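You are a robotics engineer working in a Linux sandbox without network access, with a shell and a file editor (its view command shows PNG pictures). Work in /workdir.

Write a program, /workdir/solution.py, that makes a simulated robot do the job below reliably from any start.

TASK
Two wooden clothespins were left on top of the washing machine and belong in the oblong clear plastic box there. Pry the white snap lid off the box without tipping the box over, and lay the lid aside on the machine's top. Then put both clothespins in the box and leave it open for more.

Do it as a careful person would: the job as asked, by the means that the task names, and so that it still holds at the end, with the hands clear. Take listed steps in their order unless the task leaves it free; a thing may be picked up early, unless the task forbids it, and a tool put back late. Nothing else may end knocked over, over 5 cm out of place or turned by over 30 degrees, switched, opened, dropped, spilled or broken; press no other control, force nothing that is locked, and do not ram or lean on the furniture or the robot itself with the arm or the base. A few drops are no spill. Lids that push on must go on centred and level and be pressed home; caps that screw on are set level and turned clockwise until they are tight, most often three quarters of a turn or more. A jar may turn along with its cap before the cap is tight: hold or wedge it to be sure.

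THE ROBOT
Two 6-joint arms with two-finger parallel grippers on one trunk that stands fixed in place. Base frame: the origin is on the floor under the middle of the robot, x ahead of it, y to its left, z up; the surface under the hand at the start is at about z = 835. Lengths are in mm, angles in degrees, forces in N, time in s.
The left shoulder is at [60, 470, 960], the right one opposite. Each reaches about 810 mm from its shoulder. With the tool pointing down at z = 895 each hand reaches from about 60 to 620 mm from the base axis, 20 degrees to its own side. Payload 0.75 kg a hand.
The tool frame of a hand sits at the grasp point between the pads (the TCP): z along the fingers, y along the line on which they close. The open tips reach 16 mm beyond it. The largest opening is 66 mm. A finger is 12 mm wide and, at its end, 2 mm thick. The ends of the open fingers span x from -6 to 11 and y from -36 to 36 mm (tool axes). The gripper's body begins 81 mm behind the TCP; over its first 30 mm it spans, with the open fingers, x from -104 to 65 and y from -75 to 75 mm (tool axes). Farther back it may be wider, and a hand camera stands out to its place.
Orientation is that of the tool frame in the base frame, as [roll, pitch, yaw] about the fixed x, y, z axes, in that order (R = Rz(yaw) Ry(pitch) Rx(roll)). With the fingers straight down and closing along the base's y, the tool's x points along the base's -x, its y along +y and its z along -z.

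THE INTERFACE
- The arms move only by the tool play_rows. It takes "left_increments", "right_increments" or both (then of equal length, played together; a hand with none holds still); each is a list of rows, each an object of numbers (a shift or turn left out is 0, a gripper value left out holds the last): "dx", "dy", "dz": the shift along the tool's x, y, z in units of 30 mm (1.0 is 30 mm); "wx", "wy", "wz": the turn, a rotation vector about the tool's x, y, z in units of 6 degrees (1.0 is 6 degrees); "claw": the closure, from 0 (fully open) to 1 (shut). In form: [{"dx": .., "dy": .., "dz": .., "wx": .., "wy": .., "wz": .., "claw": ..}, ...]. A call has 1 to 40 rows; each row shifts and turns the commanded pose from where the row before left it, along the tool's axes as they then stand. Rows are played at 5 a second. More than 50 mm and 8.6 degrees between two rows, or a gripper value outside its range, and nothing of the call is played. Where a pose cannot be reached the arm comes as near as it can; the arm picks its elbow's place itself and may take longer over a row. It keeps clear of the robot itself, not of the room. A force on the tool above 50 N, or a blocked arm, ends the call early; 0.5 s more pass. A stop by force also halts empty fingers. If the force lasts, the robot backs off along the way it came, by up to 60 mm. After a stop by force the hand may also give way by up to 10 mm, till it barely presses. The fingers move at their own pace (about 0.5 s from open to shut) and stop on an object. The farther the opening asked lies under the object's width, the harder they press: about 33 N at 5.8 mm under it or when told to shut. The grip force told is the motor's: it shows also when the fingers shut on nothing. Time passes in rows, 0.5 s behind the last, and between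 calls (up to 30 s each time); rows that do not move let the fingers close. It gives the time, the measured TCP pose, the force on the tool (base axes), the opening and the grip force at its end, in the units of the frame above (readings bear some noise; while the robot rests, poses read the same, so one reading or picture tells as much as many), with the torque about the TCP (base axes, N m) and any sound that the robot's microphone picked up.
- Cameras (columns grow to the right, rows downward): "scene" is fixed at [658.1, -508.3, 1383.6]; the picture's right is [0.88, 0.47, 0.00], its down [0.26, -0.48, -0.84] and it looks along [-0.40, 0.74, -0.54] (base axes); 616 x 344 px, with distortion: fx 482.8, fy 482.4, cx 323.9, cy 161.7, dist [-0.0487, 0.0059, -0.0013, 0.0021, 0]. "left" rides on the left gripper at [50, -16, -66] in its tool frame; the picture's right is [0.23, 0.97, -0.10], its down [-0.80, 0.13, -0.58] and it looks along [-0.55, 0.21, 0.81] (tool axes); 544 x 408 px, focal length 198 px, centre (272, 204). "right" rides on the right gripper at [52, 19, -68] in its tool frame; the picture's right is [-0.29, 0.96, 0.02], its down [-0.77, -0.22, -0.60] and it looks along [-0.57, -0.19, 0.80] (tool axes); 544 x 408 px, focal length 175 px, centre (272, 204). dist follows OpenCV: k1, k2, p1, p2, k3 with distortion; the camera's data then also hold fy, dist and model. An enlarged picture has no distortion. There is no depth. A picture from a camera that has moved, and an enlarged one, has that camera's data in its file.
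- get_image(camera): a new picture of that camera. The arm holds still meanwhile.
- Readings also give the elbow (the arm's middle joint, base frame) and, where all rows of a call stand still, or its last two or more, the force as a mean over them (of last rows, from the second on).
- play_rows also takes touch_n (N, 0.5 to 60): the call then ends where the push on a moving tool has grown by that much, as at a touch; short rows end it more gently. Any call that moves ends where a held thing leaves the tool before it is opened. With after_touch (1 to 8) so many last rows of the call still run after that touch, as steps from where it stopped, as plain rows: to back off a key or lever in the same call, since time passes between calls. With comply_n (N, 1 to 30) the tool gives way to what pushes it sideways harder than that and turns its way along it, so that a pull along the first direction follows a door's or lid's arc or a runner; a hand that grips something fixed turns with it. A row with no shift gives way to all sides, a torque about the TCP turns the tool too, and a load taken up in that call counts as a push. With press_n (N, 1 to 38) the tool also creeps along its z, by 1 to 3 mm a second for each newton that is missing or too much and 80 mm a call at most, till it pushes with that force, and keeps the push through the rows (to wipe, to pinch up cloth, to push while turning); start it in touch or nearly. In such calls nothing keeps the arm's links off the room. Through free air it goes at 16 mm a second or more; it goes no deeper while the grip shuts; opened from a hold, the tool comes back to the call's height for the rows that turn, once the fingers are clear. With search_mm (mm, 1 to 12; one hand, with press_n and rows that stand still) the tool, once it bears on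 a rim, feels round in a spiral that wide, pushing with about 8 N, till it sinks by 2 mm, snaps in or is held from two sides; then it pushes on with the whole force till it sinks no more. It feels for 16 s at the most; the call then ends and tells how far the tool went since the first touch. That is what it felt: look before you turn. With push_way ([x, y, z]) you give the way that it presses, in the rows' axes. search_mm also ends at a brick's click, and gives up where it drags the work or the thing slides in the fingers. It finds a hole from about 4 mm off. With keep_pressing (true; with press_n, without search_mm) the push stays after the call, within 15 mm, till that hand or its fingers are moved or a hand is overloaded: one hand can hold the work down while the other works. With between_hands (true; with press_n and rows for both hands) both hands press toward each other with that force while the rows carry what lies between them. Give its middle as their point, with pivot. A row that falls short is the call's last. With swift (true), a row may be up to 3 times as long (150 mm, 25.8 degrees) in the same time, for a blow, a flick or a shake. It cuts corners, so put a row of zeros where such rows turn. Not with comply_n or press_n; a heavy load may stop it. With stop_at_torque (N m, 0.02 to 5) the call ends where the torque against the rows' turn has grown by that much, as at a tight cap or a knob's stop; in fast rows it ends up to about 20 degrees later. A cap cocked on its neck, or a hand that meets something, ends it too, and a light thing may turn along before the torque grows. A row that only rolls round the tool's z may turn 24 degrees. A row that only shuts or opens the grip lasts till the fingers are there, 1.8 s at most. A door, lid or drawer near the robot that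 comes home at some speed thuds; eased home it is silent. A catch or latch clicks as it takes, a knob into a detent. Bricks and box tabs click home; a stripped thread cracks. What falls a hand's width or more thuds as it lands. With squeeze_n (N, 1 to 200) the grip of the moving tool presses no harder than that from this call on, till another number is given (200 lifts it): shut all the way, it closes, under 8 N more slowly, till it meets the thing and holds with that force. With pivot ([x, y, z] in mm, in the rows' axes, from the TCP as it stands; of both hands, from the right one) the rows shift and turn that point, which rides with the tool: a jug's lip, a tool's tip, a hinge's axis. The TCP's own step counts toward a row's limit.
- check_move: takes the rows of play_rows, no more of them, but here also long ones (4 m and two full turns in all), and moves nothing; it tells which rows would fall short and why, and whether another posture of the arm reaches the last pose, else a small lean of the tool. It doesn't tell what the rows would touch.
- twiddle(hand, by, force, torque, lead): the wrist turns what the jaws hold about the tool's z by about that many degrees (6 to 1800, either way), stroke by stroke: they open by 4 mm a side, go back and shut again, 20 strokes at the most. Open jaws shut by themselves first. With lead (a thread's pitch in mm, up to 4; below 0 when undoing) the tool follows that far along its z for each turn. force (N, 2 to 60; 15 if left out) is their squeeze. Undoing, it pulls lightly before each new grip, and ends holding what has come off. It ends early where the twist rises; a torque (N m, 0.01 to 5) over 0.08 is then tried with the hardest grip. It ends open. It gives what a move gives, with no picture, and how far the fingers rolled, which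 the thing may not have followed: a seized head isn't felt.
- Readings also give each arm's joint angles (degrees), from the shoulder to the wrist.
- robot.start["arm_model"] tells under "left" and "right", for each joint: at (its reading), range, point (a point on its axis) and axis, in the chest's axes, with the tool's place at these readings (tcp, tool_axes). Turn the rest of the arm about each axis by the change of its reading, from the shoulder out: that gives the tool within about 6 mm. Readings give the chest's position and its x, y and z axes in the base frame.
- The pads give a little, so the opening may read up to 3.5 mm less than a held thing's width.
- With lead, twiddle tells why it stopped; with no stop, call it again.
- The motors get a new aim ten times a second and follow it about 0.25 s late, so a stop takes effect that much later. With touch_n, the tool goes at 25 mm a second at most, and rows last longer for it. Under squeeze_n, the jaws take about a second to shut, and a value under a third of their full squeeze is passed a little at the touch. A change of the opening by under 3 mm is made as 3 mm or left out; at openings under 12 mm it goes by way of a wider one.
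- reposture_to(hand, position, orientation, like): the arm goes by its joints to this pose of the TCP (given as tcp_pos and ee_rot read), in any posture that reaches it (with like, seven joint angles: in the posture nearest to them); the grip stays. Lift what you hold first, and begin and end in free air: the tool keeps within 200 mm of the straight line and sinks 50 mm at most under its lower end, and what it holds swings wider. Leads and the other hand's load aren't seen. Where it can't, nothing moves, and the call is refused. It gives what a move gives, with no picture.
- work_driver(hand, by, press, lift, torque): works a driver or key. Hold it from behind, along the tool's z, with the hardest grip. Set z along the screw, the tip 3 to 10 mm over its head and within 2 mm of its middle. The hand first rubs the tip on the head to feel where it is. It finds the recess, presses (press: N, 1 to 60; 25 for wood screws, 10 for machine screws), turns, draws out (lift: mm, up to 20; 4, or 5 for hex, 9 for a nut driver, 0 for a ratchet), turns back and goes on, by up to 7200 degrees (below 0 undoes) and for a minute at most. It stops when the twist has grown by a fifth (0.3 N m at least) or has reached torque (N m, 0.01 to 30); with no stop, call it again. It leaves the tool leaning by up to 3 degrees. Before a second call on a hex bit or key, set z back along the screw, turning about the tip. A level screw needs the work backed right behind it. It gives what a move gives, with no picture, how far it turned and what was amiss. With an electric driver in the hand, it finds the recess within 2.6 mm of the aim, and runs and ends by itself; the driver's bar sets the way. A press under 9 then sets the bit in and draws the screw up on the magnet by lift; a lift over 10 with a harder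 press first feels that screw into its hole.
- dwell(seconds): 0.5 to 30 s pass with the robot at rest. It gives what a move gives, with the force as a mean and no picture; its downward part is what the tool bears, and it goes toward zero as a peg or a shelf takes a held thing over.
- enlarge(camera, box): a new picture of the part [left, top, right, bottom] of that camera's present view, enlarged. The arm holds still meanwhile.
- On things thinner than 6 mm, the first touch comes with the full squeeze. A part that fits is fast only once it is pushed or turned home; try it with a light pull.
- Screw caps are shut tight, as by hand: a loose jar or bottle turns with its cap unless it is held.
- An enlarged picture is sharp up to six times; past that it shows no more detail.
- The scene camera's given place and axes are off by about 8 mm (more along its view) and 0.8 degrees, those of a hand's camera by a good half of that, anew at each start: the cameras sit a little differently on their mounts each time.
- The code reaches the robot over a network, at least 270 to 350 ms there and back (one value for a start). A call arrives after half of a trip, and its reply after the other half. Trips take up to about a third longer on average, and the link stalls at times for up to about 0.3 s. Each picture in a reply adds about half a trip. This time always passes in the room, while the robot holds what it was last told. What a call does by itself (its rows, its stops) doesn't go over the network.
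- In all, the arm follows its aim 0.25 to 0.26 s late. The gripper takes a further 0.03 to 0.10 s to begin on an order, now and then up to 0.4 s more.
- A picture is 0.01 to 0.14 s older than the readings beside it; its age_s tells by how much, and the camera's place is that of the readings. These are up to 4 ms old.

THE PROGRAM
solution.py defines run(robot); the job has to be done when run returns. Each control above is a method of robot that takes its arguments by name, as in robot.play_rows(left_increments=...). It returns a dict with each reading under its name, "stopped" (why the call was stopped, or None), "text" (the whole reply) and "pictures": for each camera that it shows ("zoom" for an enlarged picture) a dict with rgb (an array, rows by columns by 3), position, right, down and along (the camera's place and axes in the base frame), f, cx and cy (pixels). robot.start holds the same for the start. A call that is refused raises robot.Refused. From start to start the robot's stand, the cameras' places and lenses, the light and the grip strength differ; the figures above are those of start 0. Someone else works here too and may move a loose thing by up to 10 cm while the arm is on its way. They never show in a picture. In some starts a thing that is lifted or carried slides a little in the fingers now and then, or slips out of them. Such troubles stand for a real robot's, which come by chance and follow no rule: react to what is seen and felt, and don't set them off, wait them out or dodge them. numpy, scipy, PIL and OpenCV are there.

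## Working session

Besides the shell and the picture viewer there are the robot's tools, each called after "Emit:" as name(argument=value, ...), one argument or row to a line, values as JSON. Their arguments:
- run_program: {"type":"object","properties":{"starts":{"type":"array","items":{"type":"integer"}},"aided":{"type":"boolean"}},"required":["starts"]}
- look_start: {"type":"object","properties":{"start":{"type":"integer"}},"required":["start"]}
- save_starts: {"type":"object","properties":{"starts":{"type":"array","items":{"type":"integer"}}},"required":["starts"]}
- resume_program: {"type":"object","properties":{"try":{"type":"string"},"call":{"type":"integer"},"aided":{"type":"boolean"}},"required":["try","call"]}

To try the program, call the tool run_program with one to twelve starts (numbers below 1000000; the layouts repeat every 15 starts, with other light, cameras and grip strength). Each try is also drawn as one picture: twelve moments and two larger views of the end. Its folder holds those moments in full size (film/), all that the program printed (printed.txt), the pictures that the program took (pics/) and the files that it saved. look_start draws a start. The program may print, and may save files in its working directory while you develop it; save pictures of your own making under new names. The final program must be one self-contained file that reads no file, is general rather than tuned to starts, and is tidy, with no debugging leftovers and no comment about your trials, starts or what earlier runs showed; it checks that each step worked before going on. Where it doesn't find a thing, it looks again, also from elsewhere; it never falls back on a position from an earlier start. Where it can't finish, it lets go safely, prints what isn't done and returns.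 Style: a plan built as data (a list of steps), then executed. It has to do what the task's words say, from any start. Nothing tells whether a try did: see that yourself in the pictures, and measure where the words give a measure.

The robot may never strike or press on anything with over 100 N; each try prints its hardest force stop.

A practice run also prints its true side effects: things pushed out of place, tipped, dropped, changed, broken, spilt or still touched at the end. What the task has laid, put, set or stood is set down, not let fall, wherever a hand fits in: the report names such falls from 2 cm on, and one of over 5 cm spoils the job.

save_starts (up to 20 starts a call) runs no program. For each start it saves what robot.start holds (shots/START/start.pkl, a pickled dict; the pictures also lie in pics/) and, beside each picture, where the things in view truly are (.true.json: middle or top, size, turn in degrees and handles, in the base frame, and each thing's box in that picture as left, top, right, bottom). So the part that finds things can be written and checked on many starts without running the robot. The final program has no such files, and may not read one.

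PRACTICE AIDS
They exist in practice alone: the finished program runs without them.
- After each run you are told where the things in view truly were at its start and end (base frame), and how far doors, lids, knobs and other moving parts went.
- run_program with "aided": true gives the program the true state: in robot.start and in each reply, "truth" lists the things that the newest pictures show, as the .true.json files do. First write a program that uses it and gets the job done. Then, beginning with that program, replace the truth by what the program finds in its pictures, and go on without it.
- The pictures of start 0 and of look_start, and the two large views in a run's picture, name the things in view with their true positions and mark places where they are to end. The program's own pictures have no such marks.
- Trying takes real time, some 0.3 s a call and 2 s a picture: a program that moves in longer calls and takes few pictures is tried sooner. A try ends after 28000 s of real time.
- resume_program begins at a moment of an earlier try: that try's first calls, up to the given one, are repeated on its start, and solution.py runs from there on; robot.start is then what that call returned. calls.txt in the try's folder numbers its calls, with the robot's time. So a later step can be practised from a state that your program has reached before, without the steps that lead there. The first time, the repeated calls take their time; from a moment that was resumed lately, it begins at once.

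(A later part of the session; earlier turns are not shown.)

```bash
cd /workdir && cat src/f_job.py
```

```text
# ---------------------------------------------------------------- the job

WORK_AREA = level_pose([450, -30, 845], 90)     # the middle of where the box is looked for
PARKED = {"left": tool_pose([230, 250, 1060], 0, 90), "right": tool_pose([230, -250, 1060], 0, 90)}
LEVER_TIP = np.array([8.2, 33.0, 16.0])         # the corner of the lower finger that pries
STROKES = [("roll", 8), ("roll", 12), ("pitch", 12), ("roll", 16), ("pitch", 17), ("roll", 20), ("pitch", 21)]
HOLD_HEIGHT = 36.0
LIFTED = (8.0, 32.0, 35.0)                      # the hand that has lifted the lid: back, up, dip
PIN_GAP, LEANING_PIN_GAP = 40.0, 30.0
LIGHT_TOUCH, FIRM_TOUCH = 15.0, 19.0            # N, as read with the joints' friction
PAD_GIVE = 1.7


class Job:
    """The steps of the job and what they have found out."""

    def __init__(self, robot):
        self.rig = Rig(robot)
        self.left, self.right = self.arms = self.rig.arms
        self.scene = Camera(self.rig, "scene")
        self.eye = {arm: Camera(self.rig, arm.side, arm) for arm in self.arms}
        self.scale = 1.0                # of the things, against their shapes
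        self.box = self.overview = self.lid = self.lid_slope = self.spot = self.pin = self.grip = None
        self.seen = {}                  # the box as each hand sees it
        self.table = {}                 # the height at which each hand reads the machine's top
        self.sizes = []
        self.other_pins, self.failed_grips = [], []
        self.tried = []                 # places where a hand has gone for a pin
        self.put_back = {}              # for a hand that carries something: its way to set that down
        self.lid_is_aside = self.pin_leans = False
        self.retries = 0                # setbacks on the way to the present goal
        self.stowed = 0                 # pins in the box
        self.wood_in_box = 0.0          # in units of what one pin shows

    # ------------------------------------------------------------ shared moves and looks

    def shape(self, shape):
        return scaled(shape, self.scale)

    def hold(self, back=0.0, up=0.0, dip=39.0):
        """The right hand at the lid's right tab, in the box's frame."""
        return tool_pose([-76 * self.scale - back, 0, HOLD_HEIGHT * self.scale + up], 0, dip)

    def lever(self, back=0.0, up=0.0, dip=17.0, yaw=12.0):
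        """The left hand with its lower finger under the lid's left tab, in the box's frame."""
        return tool_pose([72 * self.scale + back, 3, 31.5 * self.scale + up], 180 + yaw, dip, -90, LEVER_TIP)

    def raised(self, pose, height):
        """The pose with the fingertips at least so high over the machine."""
        return pose.shifted(UP * max(self.box.p[2] + height - pose.at(TIP)[2], 0.0))

    def is_parked(self, arm):
        return np.linalg.norm(arm.pose.p - PARKED[arm.side].p) < 25

    def park(self, *arms):
        """Draw the hands out and up, and take them to their own sides."""
        ways = {}
        for arm in itertools.filterfalse(self.is_parked, arms or self.arms):
            pose, ways[arm] = arm.pose, [PARKED[arm.side]]
            if self.box and pose.p[2] < self.box.p[2] + 140:
                if pose.R[2, 2] > -0.7:
                    pose = pose.shifted(-35 * unit(pose.R[:, 2] * (1, 1, 0)))
                ways[arm] = [pose, self.raised(pose, 140), PARKED[arm.side]]
        if ways:
            self.rig.move(ways)

    def open_wide(self, arm):
        if arm.gap < FULL_GAP - 3:
            self.rig.grip(arm, FULL_GAP)

    def release(self, arm):
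        """Open a little and ease off again: fingers that press outward on the box's rim
        would take the box along. If the rim stops them early, try higher up."""
        wanted = arm.gap + 9
        for _ in range(3):
            opened = self.rig.grip(arm, wanted)
            self.rig.grip(arm, opened - 4)
            if opened > wanted - 2:
                break
            self.rig.move({arm: arm.goal.shifted(UP * 8)}, step=5, free=False)
        self.put_back.pop(arm, None)

    def let_go(self):
        """Set down what the hands carry, open them and take them clear."""
        for arm in self.arms:
            arm.push = np.zeros(3)
        for arm in self.arms * 2:
            way = self.put_back.pop(arm, None)
            with suppress(Setback):
                if way and arm.gap > 6:
                    self.rig.move({arm: way}, step=8, free=False)
            with suppress(Setback):
                if arm.gap > 35:
                    self.open_wide(arm)
                elif arm.gripping:
                    self.release(arm)
        for arm in self.arms * 2:
            with suppress(Setback):
                self.park(arm)

    def cameras(self):
        """The scene camera, then the hands' cameras from several places over the machine.
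        After every second setback another of them has the first look."""
        posts = [None, *((arm, [x, y * arm.sign, 1040]) for x, y in ((360, 70), (420, 170)) for arm in self.arms)]
        first = self.retries // 2
        for post in posts[first:] + posts[:first]:
            if post is None:
                self.park()
                yield self.scene
            else:
                arm, place = post
                self.park(*(other for other in self.arms if other is not arm))
                self.rig.move({arm: tool_pose(place, 0, 85)})
                self.open_wide(arm)
                yield self.eye[arm]

    def sight(self, arm, shape, guess, doubt, tries=100, prepare=None, least=0.4):
        sighting = self.eye[arm].find(shape, guess, doubt, tries, prepare)
        if sighting.match < least:
            raise Setback(f"the {arm.side} hand's camera does not see it where it was")
        return sighting

    # ------------------------------------------------------------ the lid

    @property
    def lid_is_loose(self):
        sounds = re.findall("pop|snap", " ".join(self.rig.heard))
        return sounds[-1:] == ["pop"]

    def prepare_hands(self):
        for arm, eye in self.eye.items():
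            self.open_wide(arm)
            if not eye.calibrated:
                eye.calibrate()

    def find_box(self):
        for camera in itertools.chain([] if self.retries else [self.scene], self.cameras()):
            sighting = camera.find(self.shape(SHUT_BOX), WORK_AREA, Doubt(200, 25, 35, camera.tilt), tries=700)
            if sighting.match > GOOD_MATCH:
                self.box, self.overview = levelled(sighting.pose), sighting
                return
        raise Setback("no camera shows the box")

    def choose_spot(self):
        """A free place for the lid, close by on the right hand's side; in the box's frame."""
        behind = [(x, -122, 0) for x in range(-120, 1, 20)]
        beside = [(-190, y, 0) for y in range(-100, 1, 20)]
        in_front = [(x, 122, 0) for x in range(-120, 1, 40)]
        spots, box = np.array(behind + beside + in_front, float), self.overview.pose
        view = self.overview.camera.look(box.at(spots), margin=110)
        foot = grid(np.arange(-105, 100, 5), np.arange(-65, 66, 5))

        def cost(spot):
            taken = view.sample(1 - view.pale, box.at(foot + spot), unseen=0.04).mean()
            slack = self.right.chain.slack(self.box @ self.hold(up=-35).shifted(spot))
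            return 4000 * taken + 5 * max(20 - slack, 0) + np.linalg.norm(spot - (-80, -122, 0))

        self.spot = min(spots, key=cost)

    def close_in(self):
        """Bring the hands up to the box's ends; the way they go gives the size of what they see."""
        left, right, shape = self.left, self.right, self.shape(SHUT_BOX)
        self.rig.move({right: self.box @ self.hold(85, 115), left: self.box @ self.lever(85, 90, 21, 0)})
        self.prepare_hands()
        far = {arm: self.sight(arm, shape, self.box, Doubt(55, 45, 8, 6), 450) for arm in self.arms}
        if np.linalg.norm(far[left].pose.p - far[right].pose.p) > 65:
            raise Setback("the hands see the box in different places")
        self.rig.move({right: far[right].pose @ self.hold(32, 6), left: far[left].pose @ self.lever(35, 8, 21, 0)},
                      step=15)
        near = {arm: self.sight(arm, shape, far[arm].pose, Doubt(15, 15, 1.5, 1)) for arm in self.arms}
        self.sizes = []
        for arm in self.arms:
            way = near[arm].view.camera.p - far[arm].view.camera.p
            tabs = [sighting.pose.at([arm.sign * TAB_FACE, 0, 50]) for sighting in (far[arm], near[arm])]
            self.sizes.append(self.scale * np.linalg.norm(way) / np.linalg.norm(way - (tabs[1] - tabs[0])))
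        before, self.scale = self.scale, np.median([*self.sizes, self.scale])
        for arm, sighting in near.items():
            eye = sighting.view.camera.p
            self.seen[arm] = Pose(eye + (sighting.pose.p - eye) * self.scale / before, sighting.pose.R)
            self.table.setdefault(arm, self.seen[arm].at([100 * arm.sign, 0, 0])[2])
        ends = [box.at([100 * arm.sign, 0, 0]) for arm, box in self.seen.items()]
        self.box = Pose(np.mean(ends, axis=0), self.box.R)
        if self.overview.camera is self.scene:
            self.scene.realign(self.overview.pose.at(UP * RIM), self.box.at(UP * RIM))

    def check_tab_held(self):
        if abs(self.right.gap + PAD_GIVE - TAB_WIDTH * self.scale) > 5.5:
            raise Setback("the fingers do not hold the tab")

    def take_tab(self, lid):
        self.rig.move({self.right: [lid @ self.hold(15), lid @ self.hold()]}, step=5, free=False)
        self.rig.grip(self.right, 0)
        self.check_tab_held()

    def hold_box(self):
        self.take_tab(self.seen[self.right])
        self.scale = np.median([*self.sizes, (self.right.gap + PAD_GIVE) / TAB_WIDTH])
        self.seen[self.right] = self.right.goal @ self.hold().inverse()

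    def pry(self):
        """Lever under the left tab, harder each time, while the right hand pushes back."""
        left, right, move = self.left, self.right, self.rig.move
        steady, box = right.goal, self.seen[left]
        for stroke, force in STROKES:
            if self.lid_is_loose:
                return
            move({left: box @ self.lever(30, 5)}, step=12)
            box = self.seen[left] = self.sight(left, self.shape(SHUT_BOX), box, Doubt(15, 10, 5, 3)).pose
            dip = 15 if stroke == "roll" else 11
            hooked, seated = box @ self.lever(3, 15, dip), box @ self.lever(-1, 13, dip)
            move({left: [box @ self.lever(18, 1), box @ self.lever(3, 1)]}, step=5, free=False)
            move({left: hooked}, step=3, free=False)
            left.push, right.push = -force * self.box.R[:, 0], force * self.box.R[:, 0]
            move({left: seated, right: steady}, step=4, free=False)
            if not self.lid_is_loose:
                rolled = seated.turned(-22 * box.R[:, 0], seated.at(LEVER_TIP))
                move({left: rolled if stroke == "roll" else box @ self.lever(-1, 13, dip + 14)}, step=8, free=False)
            left.push = right.push = np.zeros(3)
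            move({left: [hooked, box @ self.lever(4, 1), box @ self.lever(30, 1)], right: steady}, step=8, free=False)
            self.check_tab_held()
        if not self.lid_is_loose:
            print("The lid was not heard to pop; a short lift will tell whether it is loose.")

    def find_lid(self):
        """A lid that has slipped may lie on the box, lie on the machine or lean between the two."""
        shape, middle = self.shape(LID), np.array([0, 0, RIM])
        level = level_pose(self.spot / 2 - UP * 20, 0)
        guesses = [self.box @ level.turned([roll, 0, 0], level.at(middle)) for roll in (0, -38 * np.sign(self.spot[1]))]
        for camera in self.cameras():
            rough = max((camera.find(shape, guess, Doubt(100, 35, 30, 10), 2500) for guess in guesses),
                        key=lambda sighting: sighting.match)
            sighting = camera.find(shape, rough.pose, Doubt(15, 20, 5, 15), 400)
            if min(rough.match + 0.1, sighting.match) > SURE_MATCH:
                return sighting.pose
        raise Setback("no camera shows the lid")

    def retake_lid(self):
        """If the right hand has lost the lid, take it again, unless it has come to lie on the machine."""
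        left, right = self.arms
        if right.gripping:
            return
        lid = self.lid = self.find_lid()
        if self.lid_lies_flat:
            self.check_lid_aside()
            return
        self.rig.move({left: self.seen[left] @ self.lever(85, 90, 21, 0), right: lid @ self.hold(85, 115)})
        self.prepare_hands()
        lid = self.sight(right, self.shape(LID), lid, Doubt(30, 25, 8, 10), 400).pose
        self.rig.move({right: lid @ self.hold(32, 10)}, step=15)
        self.take_tab(self.sight(right, self.shape(LID), lid, Doubt(15, 15, 2, 2)).pose)

    def lift_lid(self):
        """Raise the far end first, so that the fingertips come out from under the box's rim.
        If the box comes along, set it down and take the tab less deeply."""
        left, right, box = self.left, self.right, self.seen[self.left]
        tipped = self.hold().turned([0, -9, 0], np.array([-76, 0, 42]) * self.scale)
        for _ in range(3 if self.lid_is_loose else 1):
            lid = right.goal @ self.hold().inverse()
            way = [lid @ pose for pose in (self.hold(), tipped, tipped.shifted([-6, 0, 12]), self.hold(*LIFTED))]
            self.put_back[right] = way[::-1]
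            self.rig.move({right: way[1:], left: box @ self.lever(70, 35)}, step=5, free=False)
            self.check_tab_held()
            view = self.eye[left].look(box.at(block((-85, 85, 50, 0), (-85, 85, 50, 140))), margin=10)
            if self.box_stands(view, box):
                self.lid, self.lid_slope = lid, self.slope_of_lid(view, box @ self.seen[right].inverse() @ lid)
                return
            self.rig.move({right: self.put_back.pop(right)}, step=5, free=False)
            self.rig.grip(right, right.gap + 10)
            self.rig.move({right: lid @ self.hold(3.5, 1)}, step=5, free=False)
            self.rig.grip(right, 0)
            self.check_tab_held()
        self.rig.heard, self.lid = [], None
        raise Setback("the box does not stay behind")

    def box_stands(self, view, box):
        """Whether the foot of the box's left end is still seen down on the machine."""
        body, match = locate(view, self.shape(BOX_FOOT), box.shifted(UP * 12), Doubt(15, 22, 5, 6), 250)
        eye, foot = box.local([view.camera.p, body.at([70, 0, 0])])
        height = eye[2] + (foot[2] - eye[2]) * (70 - eye[0]) / (foot[0] - eye[0])
        return match > 0.3 and height < 18

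    def slope_of_lid(self, view, seat):
        """How steeply the lid, lifted from that seat, rises from the hand that holds it."""
        tab = np.array([-TAB_FACE, 0, 45]) * self.scale
        guess = seat @ Pose(tab + (-LIFTED[0], 0, LIFTED[1]), turn([0, -10, 0]))
        lid, match = locate(view, moved(self.shape(LID), -tab), guess, Doubt(8, 6, 5, 14), 250)
        return np.degrees(np.arcsin(lid.R[:, 0] @ seat.R[:, 2])) if match > 0.35 else 12.0

    def lay_lid_aside(self):
        """Carry the lid to its place and set it down, far end first."""
        right, spot = self.right, self.box.R @ self.spot * self.scale
        box, dip = self.seen[right].shifted(spot), np.clip(39 + self.lid_slope, 42, 65)
        down = box @ self.hold(0, -HOLD_HEIGHT * self.scale - 3, dip)
        above = self.raised(box @ self.hold(*LIFTED), right.goal.at(TIP)[2] - self.box.p[2])
        self.put_back[right] = [above, down]
        self.rig.move({right: [self.raised(right.goal, above.at(TIP)[2] - self.box.p[2]), above]}, step=12)
        self.check_tab_held()
        self.rig.move({right: down}, step=6, free=False)
        self.check_tab_held()
        self.rig.grip(right, FULL_GAP)
        del self.put_back[right]
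        self.rig.move({right: box @ self.hold(30, -15, dip + 4)}, step=10, free=False)
        self.lid = self.box.shifted(spot - UP * TAB_FOOT * self.scale)

    def find_open_box(self):
        def hide_others(view):
            view.hide_wood()
            if lid.match > SURE_MATCH:
                view.hide(self.lid.at(LID_POINTS * self.scale))

        for camera in self.cameras():
            lid = camera.search(self.shape(LID), self.lid, Doubt(35, 20, 15, camera.tilt))
            self.lid = lid.pose if lid.match > SURE_MATCH else self.lid
            box = camera.search(self.shape(OPEN_BOX), self.box, Doubt(35, 20, 10, camera.tilt), hide_others)
            if box.match > GOOD_MATCH:
                self.box = levelled(box.pose)
                return
        raise Setback("no camera shows the open box")

    @property
    def lid_lies_flat(self):
        return self.lid.at([0, 0, TAB_FOOT * self.scale])[2] < self.box.p[2] + 22 and self.lid.R[2, 2] > 0.97

    def check_lid_aside(self):
        self.find_open_box()
        self.lid_is_aside = self.lid_lies_flat
        if not self.lid_is_aside:
            raise Setback("the lid does not lie flat on the machine")

    # ------------------------------------------------------------ the pins

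    def loose_pins(self, camera):
        """The pins that a camera sees outside the box, surest first."""
        middle = self.box.at([60, -60, PIN_RADIUS])
        view, found = camera.look(middle + ring(440, 560, 100, 0)), []
        for pin, match in spot_pins(view, middle, 290):
            distance = np.linalg.norm(pin.p - self.box.p)
            inside = np.all(np.abs(self.box.local(pin.p)[:2]) < (75, 45))
            doubts = 0.003 * (distance - 260), 3 * (0.6 - gleam(view, pin)), 2 * (0.8 - white_around(view, pin))
            merit = match - np.maximum(doubts, 0).sum()
            if merit > 0.42 and not inside:
                found.append((merit, pin))
        return [pin for _, pin in sorted(found, key=lambda entry: -entry[0])]

    def tries_at(self, pin):
        return sum(np.linalg.norm(pin.p - place) < 30 for place in self.tried)

    def find_pin(self):
        """The nearer pin goes first, unless a hand has gone for it twice in vain.
        One that has slipped from the fingers may already be in the box."""
        def rank(pin):
            return self.tries_at(pin) // 2

        wood = 0.0
        for camera in self.cameras():
            pins = sorted(self.loose_pins(camera), key=rank)[:2 - self.stowed]
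            if pins:
                self.pin, *self.other_pins = sorted(pins, key=lambda pin: (rank(pin), pin.p[0]))
                self.tried.append(self.pin.p)
                return
            if camera.arm and self.tried:
                wood = max(wood, self.wood_seen(camera, self.box))
        if wood < 1.25:
            raise Setback("no camera shows a clothespin outside the box")
        self.stowed = 2

    @property
    def obstacles(self):
        return np.vstack([self.box.at(RIM_POINTS * self.scale), self.lid.at(LID_POINTS * self.scale),
                          *(pin.at(PIN_POINTS) for pin in self.other_pins)])

    def choose_grip(self):
        """A grip that has failed at this place counts as worse."""
        def cost(grip):
            picking = grip.pick(facing_away(self.pin, grip.arm), self.obstacles).cost
            placing = grip.place(self.box, self.scale).cost if picking < np.inf else 0
            return picking + placing + 5 * self.failed_grips.count((grip.arm, grip.dip))

        again = self.grip and self.tries_at(self.pin) > 1
        self.failed_grips = [*self.failed_grips, (self.grip.arm, self.grip.dip)] if again else []
        grips = [Grip(*values) for values in itertools.product(self.arms, (88, 80, 72, 64, 57, 52, 48, 44), (30, 16))]
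        self.grip = min(grips, key=cost)
        if cost(self.grip) == np.inf:
            raise Setback("neither hand reaches it")
        self.pin = facing_away(self.pin, self.grip.arm)

    def sight_pin(self, guess, reach):
        """The pin as the hand over it sees it."""
        camera = self.eye[self.grip.arm]
        view = camera.look(guess.at(PIN_POINTS), margin=reach + 15)
        found = [(match + abs(pin.R[:, 0] @ guess.R[:, 0]), pin) for pin, match in spot_pins(view, guess.p, reach)]
        merit, pin = max(found, key=lambda entry: entry[0], default=(0, None))
        if merit > 1.3:
            pin, length = trace_pin(view, pin if pin.R[:, 0] @ guess.R[:, 0] > 0 else pin.turned(UP * 180, pin.p))
            if 45 < length < 180:
                return Sighting(pin, merit / 2, view, camera)
        raise Setback("the hand's camera does not see it where it was")

    def touch_down(self, arm, tool):
        """Lower the fingertips until something stops them. Gives how far above the pose that is.
        Friction reads like a light touch, so each new try at a pin asks for a firmer one."""
        touch = min(8 + 4 * self.tries_at(self.pin), FIRM_TOUCH)
        reached = arm.pose.p[2] - tool.p[2]
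        for height in range(24, -55, -6):
            self.rig.move({arm: tool.shifted(UP * height)}, step=6, free=False)
            before, reached = reached, arm.pose.p[2] - tool.p[2]
            if arm.force[2] > (touch if before - reached < 2 else FIRM_TOUCH) or reached - height > 26:
                self.rig.ease(arm, tool.shifted(UP * (height + 0.6 * max(arm.force[2] - LIGHT_TOUCH, 0))))
                return reached
        raise Setback("the fingertips do not meet the machine's top")

    def straddle_pin(self):
        """Set the fingertips down on both sides of the pin. The camera places it well only
        if its height is known, so it looks again if they land higher or lower than foreseen."""
        arm, move = self.grip.arm, self.rig.move
        self.park(*(other for other in self.arms if other is not arm))
        pin = self.pin.shifted(UP * (self.table[arm] + PIN_RADIUS - self.pin.p[2]))
        hover = pin @ self.grip.pick(self.pin, self.obstacles).tool.shifted([self.grip.dip - 88, 0, 90])
        move({arm: [hover.shifted(UP * 45), hover]})
        self.open_wide(arm)
        from_above = self.sight_pin(pin, 65)
        pin = from_above.pose
        tool = self.grip.pick(pin, self.obstacles + pin.p - self.pin.p).tool
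        if tool is None:
            raise Setback("the hand does not reach it")
        for look in range(5):
            move({arm: pin @ tool.shifted([-8, 0, 43])}, step=12, free=False)
            self.open_wide(arm)
            aimed, close = pin, self.sight_pin(pin, 35)
            pin = close.pose if look else close.crossed_with(from_above, [-PIN_LENGTH / 2, 0, 0])
            if np.linalg.norm(pin.p - aimed.p) < 22:
                self.rig.grip(arm, PIN_GAP if abs(tool.R[2, 1]) < 0.3 else LEANING_PIN_GAP)
                miss = self.touch_down(arm, pin @ tool) + 2
                pin = pin.shifted(UP * miss)
                if -5 < miss < 8:
                    self.pin, self.put_back[arm] = pin, [pin @ tool.shifted(UP * height) for height in (120, -3)]
                    return
        raise Setback("the fingertips do not land where they should")

    def check_pin_held(self):
        if not 5 < self.grip.arm.gap < 18:
            raise Setback("the fingers do not hold the clothespin")

    def overhang(self):
        """How far the held pin stands out behind the fingertips."""
        arm, offset = self.grip.arm, self.grip.offset
        pin = arm.pose @ self.grip.tool.inverse()
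        behind = pin.at(grid(-offset - np.arange(80), np.arange(-7, 8)))
        view = self.eye[arm].look(behind[7], margin=15)
        length = np.argmin([*(view.sample(view.wood, behind, unseen=1.0).sum(0) > 3), False])
        return length - overlap(view, pin, -offset - length)

    def pick_pin(self):
        """The grip is checked just off the machine, whose white top then lies behind the pin."""
        arm = self.grip.arm
        above, down = self.put_back[arm]
        self.rig.grip(arm, 0)
        self.check_pin_held()
        self.rig.move({arm: down.shifted(UP * 20)}, step=10, free=False)
        self.check_pin_held()
        overhang = self.overhang()
        if overhang > PIN_LENGTH / 2:
            raise Setback("the fingers hold it by the wrong end")
        self.grip = replace(self.grip, offset=np.clip(PIN_LENGTH / 2 - overhang, 0, self.grip.offset + 12))
        self.rig.move({arm: above}, step=12)
        self.check_pin_held()

    def over_box(self, box, tool, height):
        """The tool's pose so much higher, shifted along the box till its camera has the near end well in view."""
        arm, tool = self.grip.arm, tool.shifted(UP * height)
        eye, ray = (tool @ self.eye[arm].mount).p, tool.R[:, 2]
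        aim = eye[0] + ray[0] / ray[2] * (RIM * self.scale - eye[2])
        return box @ tool.shifted([(55 + height / 3) * arm.sign - aim, 0, 0])

    def place_in(self, box):
        """The tool's pose, in the box's frame, for letting go of the pin."""
        tool = self.grip.place(box, self.scale).tool or self.grip.place(self.box, self.scale).tool
        if tool is None:
            raise Setback("the hand does not reach into the box")
        return tool

    def carry_pin(self):
        """Take the pin over the box, until the hand's camera twice sees the box in one place."""
        arm = self.grip.arm
        level = (self.table[arm] + self.pin.p[2] - PIN_RADIUS) / 2 - 4
        box, height, doubt = self.box.shifted(UP * (level - self.box.p[2])), 145, Doubt(45, 12, 8, 6)
        least = max(0.33 - 0.03 * self.retries, 0.22)
        for _ in range(5):
            self.rig.move({arm: self.over_box(box, self.place_in(box), height)}, step=14)
            self.check_pin_held()
            sighting = self.sight(arm, self.shape(BOX_FROM_ABOVE), box, doubt, 900, View.hide_wood, least)
            strayed, box = np.linalg.norm(sighting.pose.p - box.p), sighting.pose
            end_in_view = sighting.view.pixels(box.at([72 * arm.sign, 0, RIM]))[1] > 0
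            if height < 100 and end_in_view and strayed < 15:
                self.seen[arm] = box
                return
            height, doubt = 85, Doubt(20, 10, 4, 4)
        raise Setback("the hand's camera does not show where the box is")

    def stow_pin(self):
        """Come down a little from behind, so that the pin's far end passes well inside the rim."""
        arm, move = self.grip.arm, self.rig.move
        box, self.put_back[arm] = self.seen[arm], []
        tool = self.place_in(box)
        behind = 12 * arm.sign - (tool @ self.grip.tool.inverse()).p[0]
        move({arm: [box @ tool.shifted([behind, 0, 62]), box @ tool.shifted(UP * -2)]}, step=6, free=False)
        self.leave_box(tool)

    def leave_box(self, tool):
        """Let go, rise, and see whether wood reaches all the way up the box's far wall."""
        arm, box = self.grip.arm, self.seen[self.grip.arm]
        self.release(arm)
        self.rig.move({arm: [box @ tool.shifted(UP * 55), self.over_box(box, tool, 110)]}, step=10, free=False)
        self.open_wide(arm)
        wall = box.at(grid(np.arange(34, RIM), np.arange(-30, 31), -70 * arm.sign)[..., ::-1] * self.scale)
        view = self.eye[arm].look(wall.reshape(-1, 3)[::50], margin=20)
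        self.pin_leans = view.sample(view.wood, wall).sum(0).min() > 4

    def draw_pin_in(self):
        """Take a leaning pin a little ahead of where it was let go, and draw it back off the rim."""
        arm, box, move = self.grip.arm, self.seen[self.grip.arm], self.rig.move
        tool = self.place_in(box)
        ahead = box @ tool.shifted([-22 * arm.sign, 0, 0])
        move({arm: [self.over_box(box, tool, 110), ahead.shifted(UP * 62)]}, step=14)
        self.rig.grip(arm, 21)
        move({arm: ahead}, step=6, free=False)
        self.rig.grip(arm, 0)
        move({arm: box @ tool.shifted([10 * arm.sign, 0, 5])}, step=6, free=False)
        self.leave_box(tool)
        if self.pin_leans:
            raise Setback("it still leans there")

    def wood_seen(self, camera, box):
        """How much wood a camera over the box sees in it, in units of one pin."""
        floor = box.at(grid(np.arange(-74, 75), np.arange(-38, 39), FLOOR + PIN_RADIUS) * self.scale)
        view = camera.look(floor.reshape(-1, 3)[::50], margin=25)
        return view.sample(view.wood, floor).sum() / (PIN_LENGTH * 2 * PIN_RADIUS)

    def check_pin_in_box(self):
        """One pin may hide the other; then it has to do that none is left outside."""
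        arm = self.grip.arm
        wood = self.wood_seen(self.eye[arm], self.seen[arm])
        if wood < 0.4:
            raise Setback("the box shows no wood")
        if wood < self.wood_in_box + 0.3:
            self.park()
            if self.loose_pins(self.scene):
                raise Setback("the box shows no more wood than before")
        self.wood_in_box, self.stowed = wood, self.stowed + 1
```

```bash
cd /workdir && cat src/g_plan.py
```

```text
# ---------------------------------------------------------------- the plan

@dataclass(frozen=True)
class Goal:
    text: str
    met: Callable[[Job], bool]
    tries: int = 6


@dataclass(frozen=True)
class Step:
    goal: Goal
    text: str
    action: Callable[[Job], None]       # raises Setback if it does not work out


LID_LOOSE = Goal("lid pried loose", lambda job: job.lid_is_loose or job.lid is not None)
LID_ASIDE = Goal("lid laid aside", lambda job: job.lid_is_aside)
FIRST_PIN = Goal("first clothespin in the box", lambda job: job.stowed >= 1, tries=8)
SECOND_PIN = Goal("second clothespin in the box", lambda job: job.stowed >= 2, tries=8)
RIM_FREE = Goal("no clothespin leaning on the box's rim", lambda job: not job.pin_leans, tries=1)
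HANDS_CLEAR = Goal("hands clear", lambda job: all(map(job.is_parked, job.arms)))

PRY_STEPS = [("get the hands and their cameras ready", Job.prepare_hands),
             ("find the box", Job.find_box),
             ("choose a free place for the lid", Job.choose_spot),
             ("bring the hands to the box's ends", Job.close_in),
             ("take hold of the lid's right tab", Job.hold_box),
             ("pry the lid loose", Job.pry)]
LID_STEPS = [("have the lid in hand", Job.retake_lid),
             ("lift the lid off", Job.lift_lid),
             ("lay the lid aside", Job.lay_lid_aside),
             ("see the lid lie beside the open box", Job.check_lid_aside)]
PIN_STEPS = [("find the open box", Job.find_open_box),
             ("find a clothespin", Job.find_pin),
             ("choose a hand and a grip", Job.choose_grip),
             ("set the fingers down around the clothespin", Job.straddle_pin),
             ("pick the clothespin up", Job.pick_pin),
             ("carry the clothespin over the box", Job.carry_pin),
             ("lay the clothespin in the box", Job.stow_pin),
             ("see the clothespin lie in the box", Job.check_pin_in_box)]
PLAN = [*(Step(LID_LOOSE, *step) for step in PRY_STEPS),
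        *(Step(LID_ASIDE, *step) for step in LID_STEPS),
        *(Step(FIRST_PIN, *step) for step in PIN_STEPS),
        *(Step(SECOND_PIN, *step) for step in PIN_STEPS),
        Step(RIM_FREE, "draw a clothespin off the rim", Job.draw_pin_in),
        Step(HANDS_CLEAR, "take the hands clear", Job.park)]


def run(robot):
    """Work through the steps whose goals are not yet met. If one goes wrong, let go and begin anew."""
    job, goals = Job(robot), [step.goal for step in PLAN]
    index, setbacks = 0, Counter()
    while index < len(PLAN) and setbacks[goals[index]] < goals[index].tries:
        step, job.retries = PLAN[index], setbacks[goals[index]]
        try:
            if not step.goal.met(job):
                step.action(job)
            index += 1
        except Exception as setback:
            print(f"Could not {step.text}: {setback}.")
            job.let_go()
            setbacks[step.goal] += 1
            index = 0
    undone = [goal.text for goal in dict.fromkeys(goals) if not goal.met(job)]
    if undone:
        print(f"Not done: {'; '.join(undone)}.")
    else:
        print("Done: the lid lies aside and both clothespins are in the open box.")
```

View /workdir/runs/043_start600/film.png

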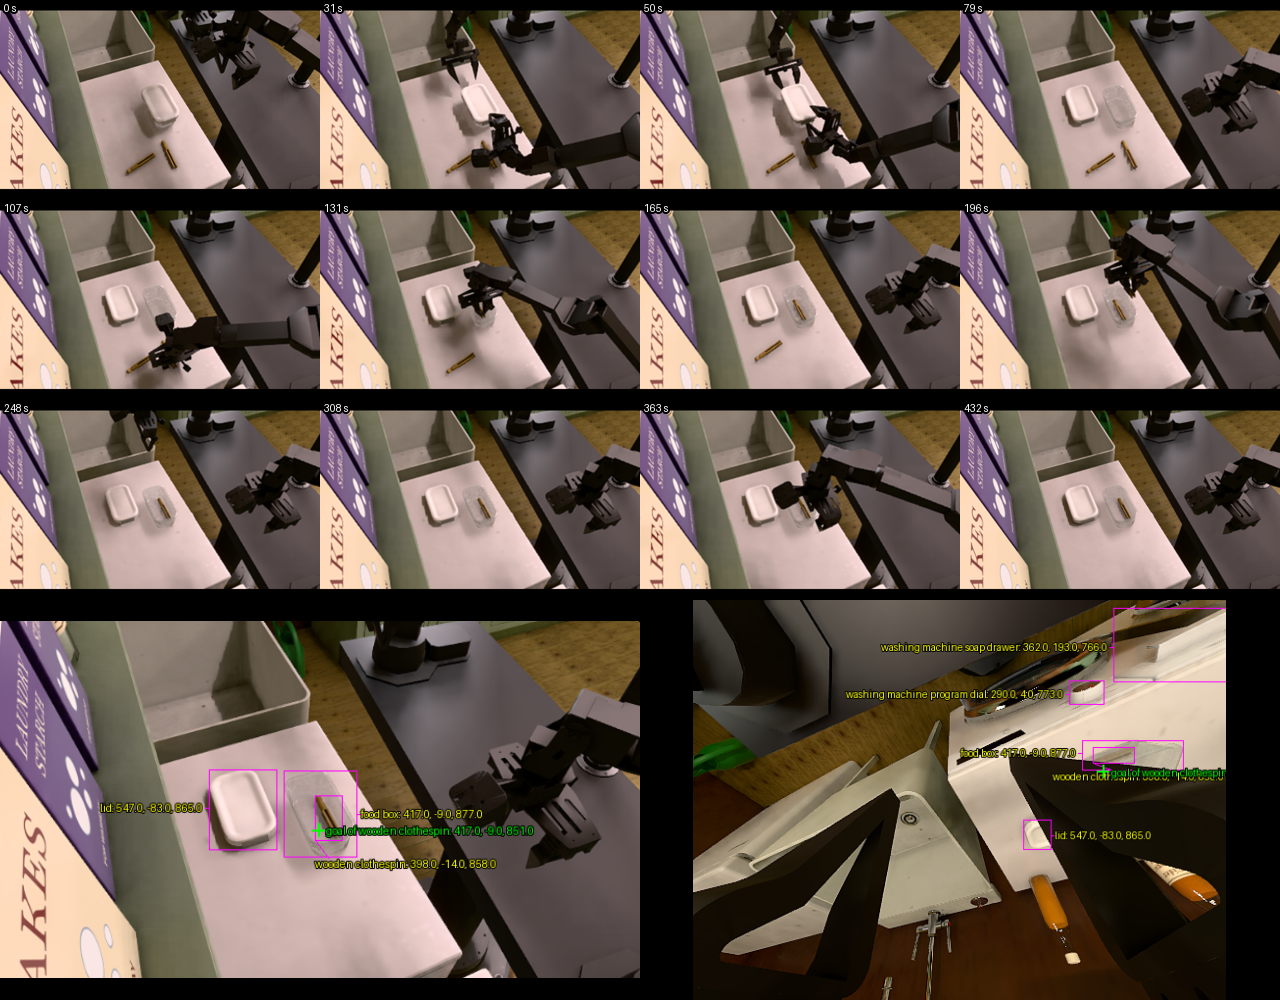

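View /workdir/runs/043_start604/film.png

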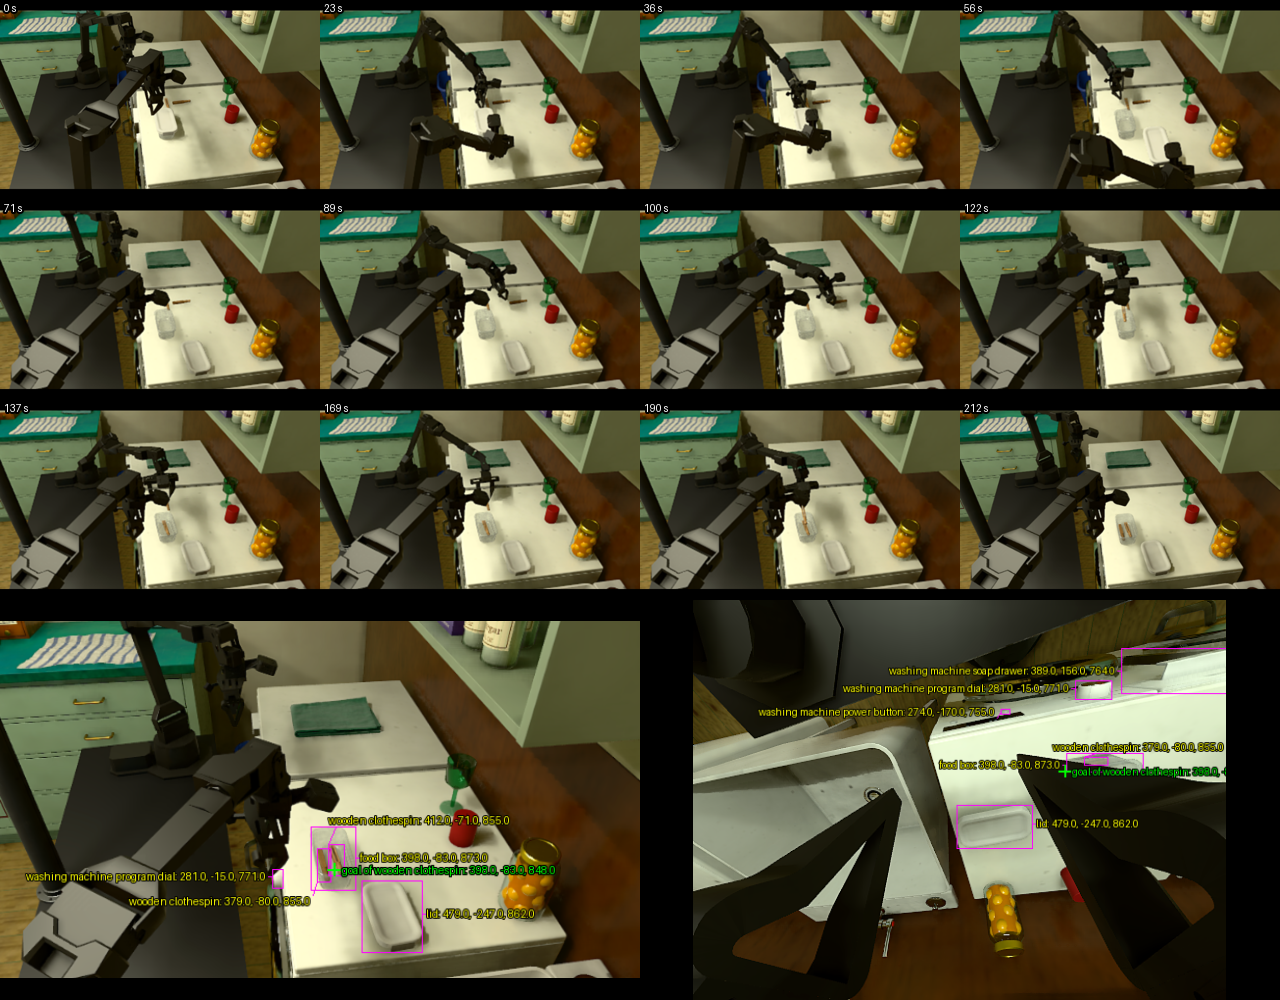

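View /workdir/runs/043_start606/film.png

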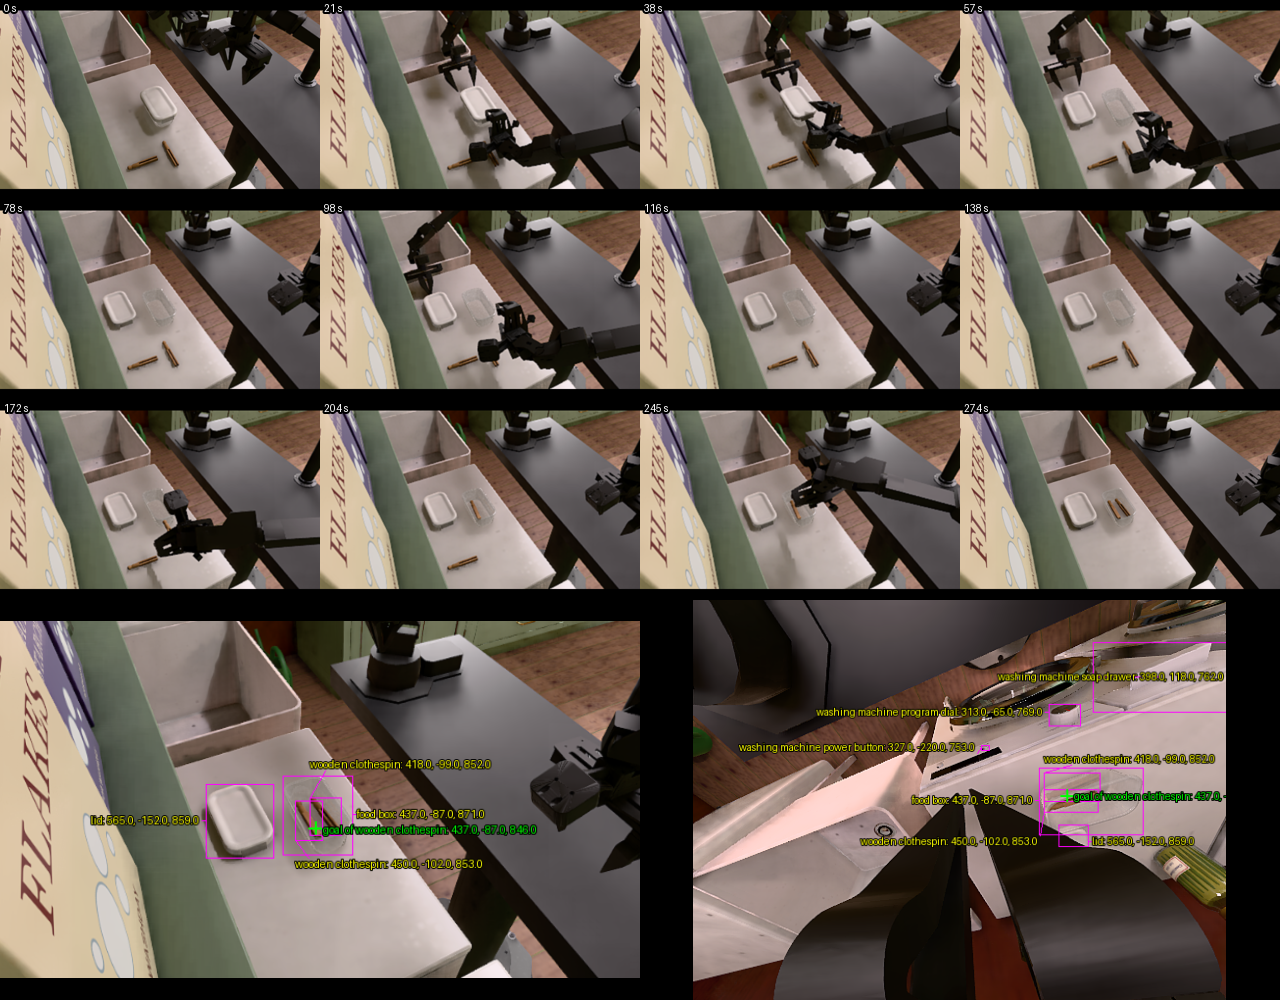

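```bash
cd /workdir && ls runs/043_start600/pics | grep png | head -80 | tr '\n' ' '; echo; cut -c1-200 runs/043_start600/calls.txt | awk 'NR>0' | grep -n "" | sed -n '1,5p'; wc -l runs/043_start600/calls.txt; cat dev/mont.py
```

```text
000_left.png 000_right.png 000_scene.png 001_zoom.png 002_zoom.png 003_zoom.png 006_zoom.png 008_zoom.png 010_zoom.png 013_zoom.png 014_zoom.png 017_zoom.png 018_zoom.png 023_zoom.png 033_zoom.png 043_zoom.png 044_zoom.png 045_zoom.png 046_zoom.png 048_zoom.png 051_zoom.png 053_zoom.png 067_zoom.png 072_zoom.png 074_zoom.png 082_zoom.png 083_zoom.png 085_zoom.png 086_zoom.png 088_zoom.png 090_zoom.png 093_zoom.png 095_zoom.png 096_zoom.png 097_zoom.png 100_zoom.png 102_zoom.png 115_zoom.png 119_zoom.png 121_zoom.png 131_zoom.png 132_zoom.png 134_zoom.png 135_zoom.png 139_zoom.png 140_zoom.png 143_zoom.png 144_zoom.png 148_zoom.png 149_zoom.png 151_zoom.png 153_zoom.png 154_zoom.png 157_zoom.png 158_zoom.png 161_zoom.png 162_zoom.png 166_zoom.png 167_zoom.png 170_zoom.png 171_zoom.png 173_zoom.png 176_zoom.png 177_zoom.png 179_zoom.png 180_zoom.png 183_zoom.png 184_zoom.png 188_zoom.png 189_zoom.png 191_zoom.png 193_zoom.png 194_zoom.png 198_zoom.png 199_zoom.png 201_zoom.png 202_zoom.png 205_zoom.png 206_zoom.png 210_zoom.png 
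1:1 0.2 s enlarge
2:2 1.7 s enlarge
3:3 3.2 s enlarge
4:4 7.3 s play_rows
5:5 7.7 s enlarge
222 runs/043_start600/calls.txt
import cv2,numpy as np,sys
def mont(ims,cols,out,labels=None):
    h=max(i.shape[0] for i in ims);w=max(i.shape[1] for i in ims)
    rows=(len(ims)+cols-1)//cols
    M=np.zeros((rows*h,cols*w,3),np.uint8)
    for k,i in enumerate(ims):
        i=i.copy()
        if labels: cv2.putText(i,str(labels[k]),(5,20),0,0.6,(0,255,255),2)
        M[k//cols*h:k//cols*h+i.shape[0],k%cols*w:k%cols*w+i.shape[1]]=i
    cv2.imwrite(out,M)
if __name__=='__main__':
    out=sys.argv[1];cols=int(sys.argv[2]);fs=sys.argv[3:]
    mont([cv2.imread(f) for f in fs],cols,out,[f.split('/')[-1][:-4] for f in fs])
```

```bash
cd /workdir && cat src/a_motion.py
```

```text
"""Pry the lid off the clear box, lay it aside and put both clothespins in the box.

Lengths are in mm, angles in degrees. The arms read their pose some millimetres and degrees off,
so every contact is aimed with the camera of the hand that makes it.
"""
import itertools
import re
from collections import Counter
from contextlib import suppress
from dataclasses import astuple, dataclass, replace
from functools import cached_property
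from typing import Callable

import cv2
import numpy as np
from scipy import ndimage
from scipy.spatial import ConvexHull
from scipy.spatial.transform import Rotation

UP = np.array([0.0, 0.0, 1.0])
FULL_GAP = 66.0
TIP = np.array([3.4, 0.0, 16.0])        # middle between the fingertips, in the tool frame


class Setback(Exception):
    """A step did not work out; the text says how."""


# ---------------------------------------------------------------- geometry

def unit(v):
    v = np.asarray(v, float)
    return v / np.maximum(np.linalg.norm(v, axis=-1, keepdims=True), 1e-9)


def turn(vector):
    """Rotation matrix of a rotation vector."""
    return Rotation.from_rotvec(np.asarray(vector, float), degrees=True).as_matrix()


def turn_vector(matrix):
    return Rotation.from_matrix(matrix).as_rotvec(degrees=True)


def heading(yaw):
    return np.array([np.cos(np.radians(yaw)), np.sin(np.radians(yaw)), 0.0])


def yaw_of(direction):
    return float(np.degrees(np.arctan2(direction[1], direction[0])))


@dataclass(frozen=True)
class Pose:
    p: np.ndarray
    R: np.ndarray

    def at(self, points):
        """Points of this frame, in the outer frame."""
        return np.asarray(points, float) @ self.R.T + self.p

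    def local(self, points):
        return (np.asarray(points, float) - self.p) @ self.R

    def __matmul__(self, other):
        return Pose(self.at(other.p), self.R @ other.R)

    def inverse(self):
        return Pose(-self.p @ self.R, self.R.T)

    def shifted(self, by):
        return Pose(self.p + by, self.R)

    def turned(self, vector, about):
        R = turn(vector)
        return Pose(about + R @ (self.p - about), R @ self.R)


def level_pose(point, yaw):
    return Pose(np.asarray(point, float), turn(UP * yaw))


def levelled(pose):
    return level_pose(pose.p, yaw_of(pose.R[:, 0]))


def grid(xs, ys, z=0.0):
    """Level points, in rows of equal y."""
    return np.stack([*np.meshgrid(xs, ys), np.full((len(ys), len(xs)), z)], -1).astype(float)


def tool_pose(point, yaw, dip, roll=0.0, tool_point=TIP):
    """The pose that has tool_point at point, with the fingers heading along yaw and dipping
    below the level. Without roll they close level and the hand's camera is underneath."""
    ahead = heading(yaw)
    z = ahead * np.cos(np.radians(dip)) - UP * np.sin(np.radians(dip))
    y = np.cross(UP, ahead)
    R = np.column_stack([np.cross(y, z), y, z]) @ turn(UP * roll)
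    return Pose(np.asarray(point, float) - R @ tool_point, R)


# ---------------------------------------------------------------- arms

class Chain:
    """Kinematics of one arm."""
    JOINTS = [0, 1, 3, 4, 5, 6]

    def __init__(self, start, side):
        model, chest = start["arm_model"][side], np.array(start["chest position"])
        self.rest = np.array(model["at"])[self.JOINTS]
        self.limits = np.array(model["range"])[self.JOINTS]
        self.points = np.array(model["point"])[self.JOINTS] + chest
        self.axes = unit(np.array(model["axis"])[self.JOINTS])
        self.tool = Pose(np.array(model["tcp"]) + chest,
                         Rotation.from_matrix(np.array(model["tool_axes"]).T).as_matrix())
        self.shoulder, elbow, wrist = self.points[[1, 2, 4]]
        self.wrist = self.tool.local(wrist)
        self.length = np.linalg.norm(elbow - self.shoulder) + np.linalg.norm(wrist - elbow)

    def forward(self, q):
        """The tool's pose and its Jacobian (mm and degrees per degree)."""
        link, points, axes = Pose(np.zeros(3), np.eye(3)), [], []
        turns = turn(self.axes * (q - self.rest)[:, None])
        for point, axis, R in zip(self.points, self.axes, turns):
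            points.append(link.at(point))
            axes.append(link.R @ axis)
            link = link @ Pose(point - R @ point, R)
        tool = link @ self.tool
        shifts = np.radians(np.cross(axes, tool.p - np.array(points)))
        return tool, np.vstack([shifts.T, np.array(axes).T])

    def solve(self, pose, q):
        """The joint angles near q that reach the pose."""
        q = np.array(q, float)
        for _ in range(60):
            tool, jacobian = self.forward(q)
            miss = np.r_[pose.p - tool.p, turn_vector(pose.R @ tool.R.T)]
            if np.abs(miss).max() < 1e-3:
                break
            step = np.linalg.solve(jacobian.T @ jacobian + 1e-4 * np.eye(6), jacobian.T @ miss)
            q += step * min(1.0, 15.0 / np.abs(step).max())
            q[2] = max(q[2], self.limits[2, 0])
        return q

    def posture(self, pose):
        """The joint angles of the pose with the wrist bent the usual way."""
        q = self.solve(pose, self.rest)
        if q[4] < 0:
            q[3:] = q[3] + 180, -q[4], q[5] + 180
        return (q + 180) % 360 - 180

    def slack(self, pose):
        """How much farther the arm could stretch at this pose."""
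        return self.length - np.linalg.norm(pose.at(self.wrist) - self.shoulder)

    def reaches(self, pose, slack=8.0):
        if self.slack(pose) < slack:
            return False
        q = self.posture(pose)
        return bool(q[4] > 10 and np.all(q > self.limits[:, 0] + 3) and np.all(q < self.limits[:, 1] - 3))

    def within_reach(self, pose, slack=5.0):
        """The pose, drawn level toward the shoulder as far as the arm's length needs."""
        out = pose.at(self.wrist) - self.shoulder
        most = np.sqrt(max((self.length - slack) ** 2 - out[2] ** 2, 1.0))
        out[2] = 0.0
        return pose.shifted(-unit(out) * max(np.linalg.norm(out) - most, 0.0))


class Arm:
    """One soft arm. Its commands lead the wanted pose by what friction and a wanted push need."""
    SAG = np.array([0.03, -0.6, 0.0, 0.0, -0.17, 0.0])
    FRICTION = np.array([0.15, 1.2, 0.5, 0.22, 0.3, 0.12])
    STIFFNESS = np.array([3.0, 2.6, 4.0, 4.0, 4.0, 2.0])       # N m per degree

    def __init__(self, rig, side):
        self.rig, self.side = rig, side
        self.sign = 1.0 if side == "left" else -1.0
        self.chain = Chain(rig.start, side)
        self.command = self.goal = self.pose
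        self.sense = np.zeros(6)                # which way each joint moved last
        self.lead = np.array([self.SAG - self.FRICTION, self.SAG + self.FRICTION])
        self.push = np.zeros(3)
        self.gripping = False

    @property
    def pose(self):
        read = self.rig.readings
        R = Rotation.from_euler("xyz", read[self.side + "_ee_rot"], degrees=True).as_matrix()
        return Pose(np.array(read[self.side + "_tcp_pos"], float), R)

    @property
    def joints(self):
        read = np.array(self.rig.readings[self.side + "_joint angles"])[Chain.JOINTS]
        return self.chain.solve(self.pose, read)

    @property
    def gap(self):
        return self.rig.readings[self.side + "_finger_gap"]

    @property
    def force(self):
        return np.array(self.rig.readings[self.side + "_ft_force"], float)

    def path(self, goal, step):
        """Poses along a straight line to the goal; a large turn goes the way of the joints."""
        origin = self.goal
        swing = turn_vector(origin.R.T @ goal.R)
        angle = np.linalg.norm(swing)
        if angle > 25:
            first, last = self.chain.solve(origin, self.joints), self.chain.posture(goal)
            angle = max(angle, np.abs(last - first)[3:].sum() / 1.3)
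        count = int(max(np.linalg.norm(goal.p - origin.p) / step, angle / min(5.0, step / 2)) + 1)
        poses = []
        for part in np.arange(1, count + 1) / count:
            if angle > 25:
                R = self.chain.forward(first + (last - first) * part)[0].R
            else:
                R = origin.R @ turn(swing * part)
            poses.append(self.chain.within_reach(Pose(origin.p + (goal.p - origin.p) * part, R)))
        return poses

    def rows(self, poses):
        q, rows = self.chain.solve(self.goal, self.joints), []
        for pose in poses:
            q, before = self.chain.solve(pose, q), q
            self.sense = np.clip(self.sense + (q - before) / 0.08, -1, 1)
            lead = (self.lead[0] * (1 - self.sense) + self.lead[1] * (1 + self.sense)) / 2
            torque = np.degrees(self.chain.forward(q)[1][:3]).T @ self.push / 1000
            command = self.chain.forward(q + lead + torque / self.STIFFNESS)[0]
            change = self.command.inverse() @ command
            swing = turn_vector(change.R)
            parts = int(max(np.linalg.norm(swing) / 8.4, np.linalg.norm(change.p) / 48) + 1)
            for k in range(parts):
                values = np.r_[change.p @ turn(swing * k / parts) / 30, swing / 6] / parts
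                rows.append(dict(zip(("dx", "dy", "dz", "wx", "wy", "wz"), map(float, values))))
            self.command, self.goal = command, pose
        return rows

    def learn_friction(self, before):
        """After a move through free air, correct the lead of the joints that moved."""
        now = self.joints
        miss = np.clip(self.chain.solve(self.goal, now) - now, -0.6, 0.6)
        for j in np.flatnonzero((np.abs(now - before) > 0.6) & (np.abs(self.sense) == 1)):
            self.lead[int(self.sense[j] > 0), j] += 0.5 * miss[j]


class Rig:
    """The robot, its newest readings and what it has heard."""

    def __init__(self, robot):
        self.robot = robot
        self.start = self.readings = robot.start
        self.heard = []
        self.left, self.right = Arm(self, "left"), Arm(self, "right")
        self.arms = (self.left, self.right)

    def play(self, rows):
        """Play rows of one or both arms; the shorter list is filled up with rest."""
        count = max(map(len, rows.values()))
        rows = {arm.side + "_increments": some + [{"dx": 0.0}] * (count - len(some))
                for arm, some in rows.items()}
        for first in range(0, count, 40):
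            try:
                self.readings = reply = self.robot.play_rows(
                    **{key: some[first:first + 40] for key, some in rows.items()}, squeeze_n=200)
                self.heard.append(str(reply.get("heard") or ""))
                trouble = reply["stopped"] or next((key for key in reply if "out of reach" in key), None)
            except self.robot.Refused as refusal:
                trouble = f"refused: {refusal}"
            if trouble:
                for arm in self.arms:
                    arm.command = arm.goal = arm.pose
                    arm.push = np.zeros(3)
                raise Setback(f"a move ended early ({trouble})")

    def move(self, goals, step=25.0, free=True):
        """Take each arm through its pose or list of poses. free: nothing is touched on the way."""
        before, rows = {arm: arm.joints for arm in goals}, {}
        for arm, poses in goals.items():
            rows[arm] = []
            for pose in [poses] if isinstance(poses, Pose) else poses:
                rows[arm] += arm.rows(arm.path(arm.chain.within_reach(pose), step))
        self.play(rows)
        if free:
            for arm in goals:
                arm.learn_friction(before[arm])

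    def ease(self, arm, pose):
        """Take the command of an arm that presses on something back to that pose, without lifting the arm."""
        arm.goal = arm.chain.within_reach(pose)
        self.move({arm: pose}, free=False)

    def grip(self, arm, gap):
        """Set the fingers to a gap; 0 grips. Gives the gap that they reach."""
        self.play({arm: [{"claw": float(np.clip(1 - gap / FULL_GAP, 0, 1))}]})
        arm.gripping = gap == 0
        return arm.gap
```

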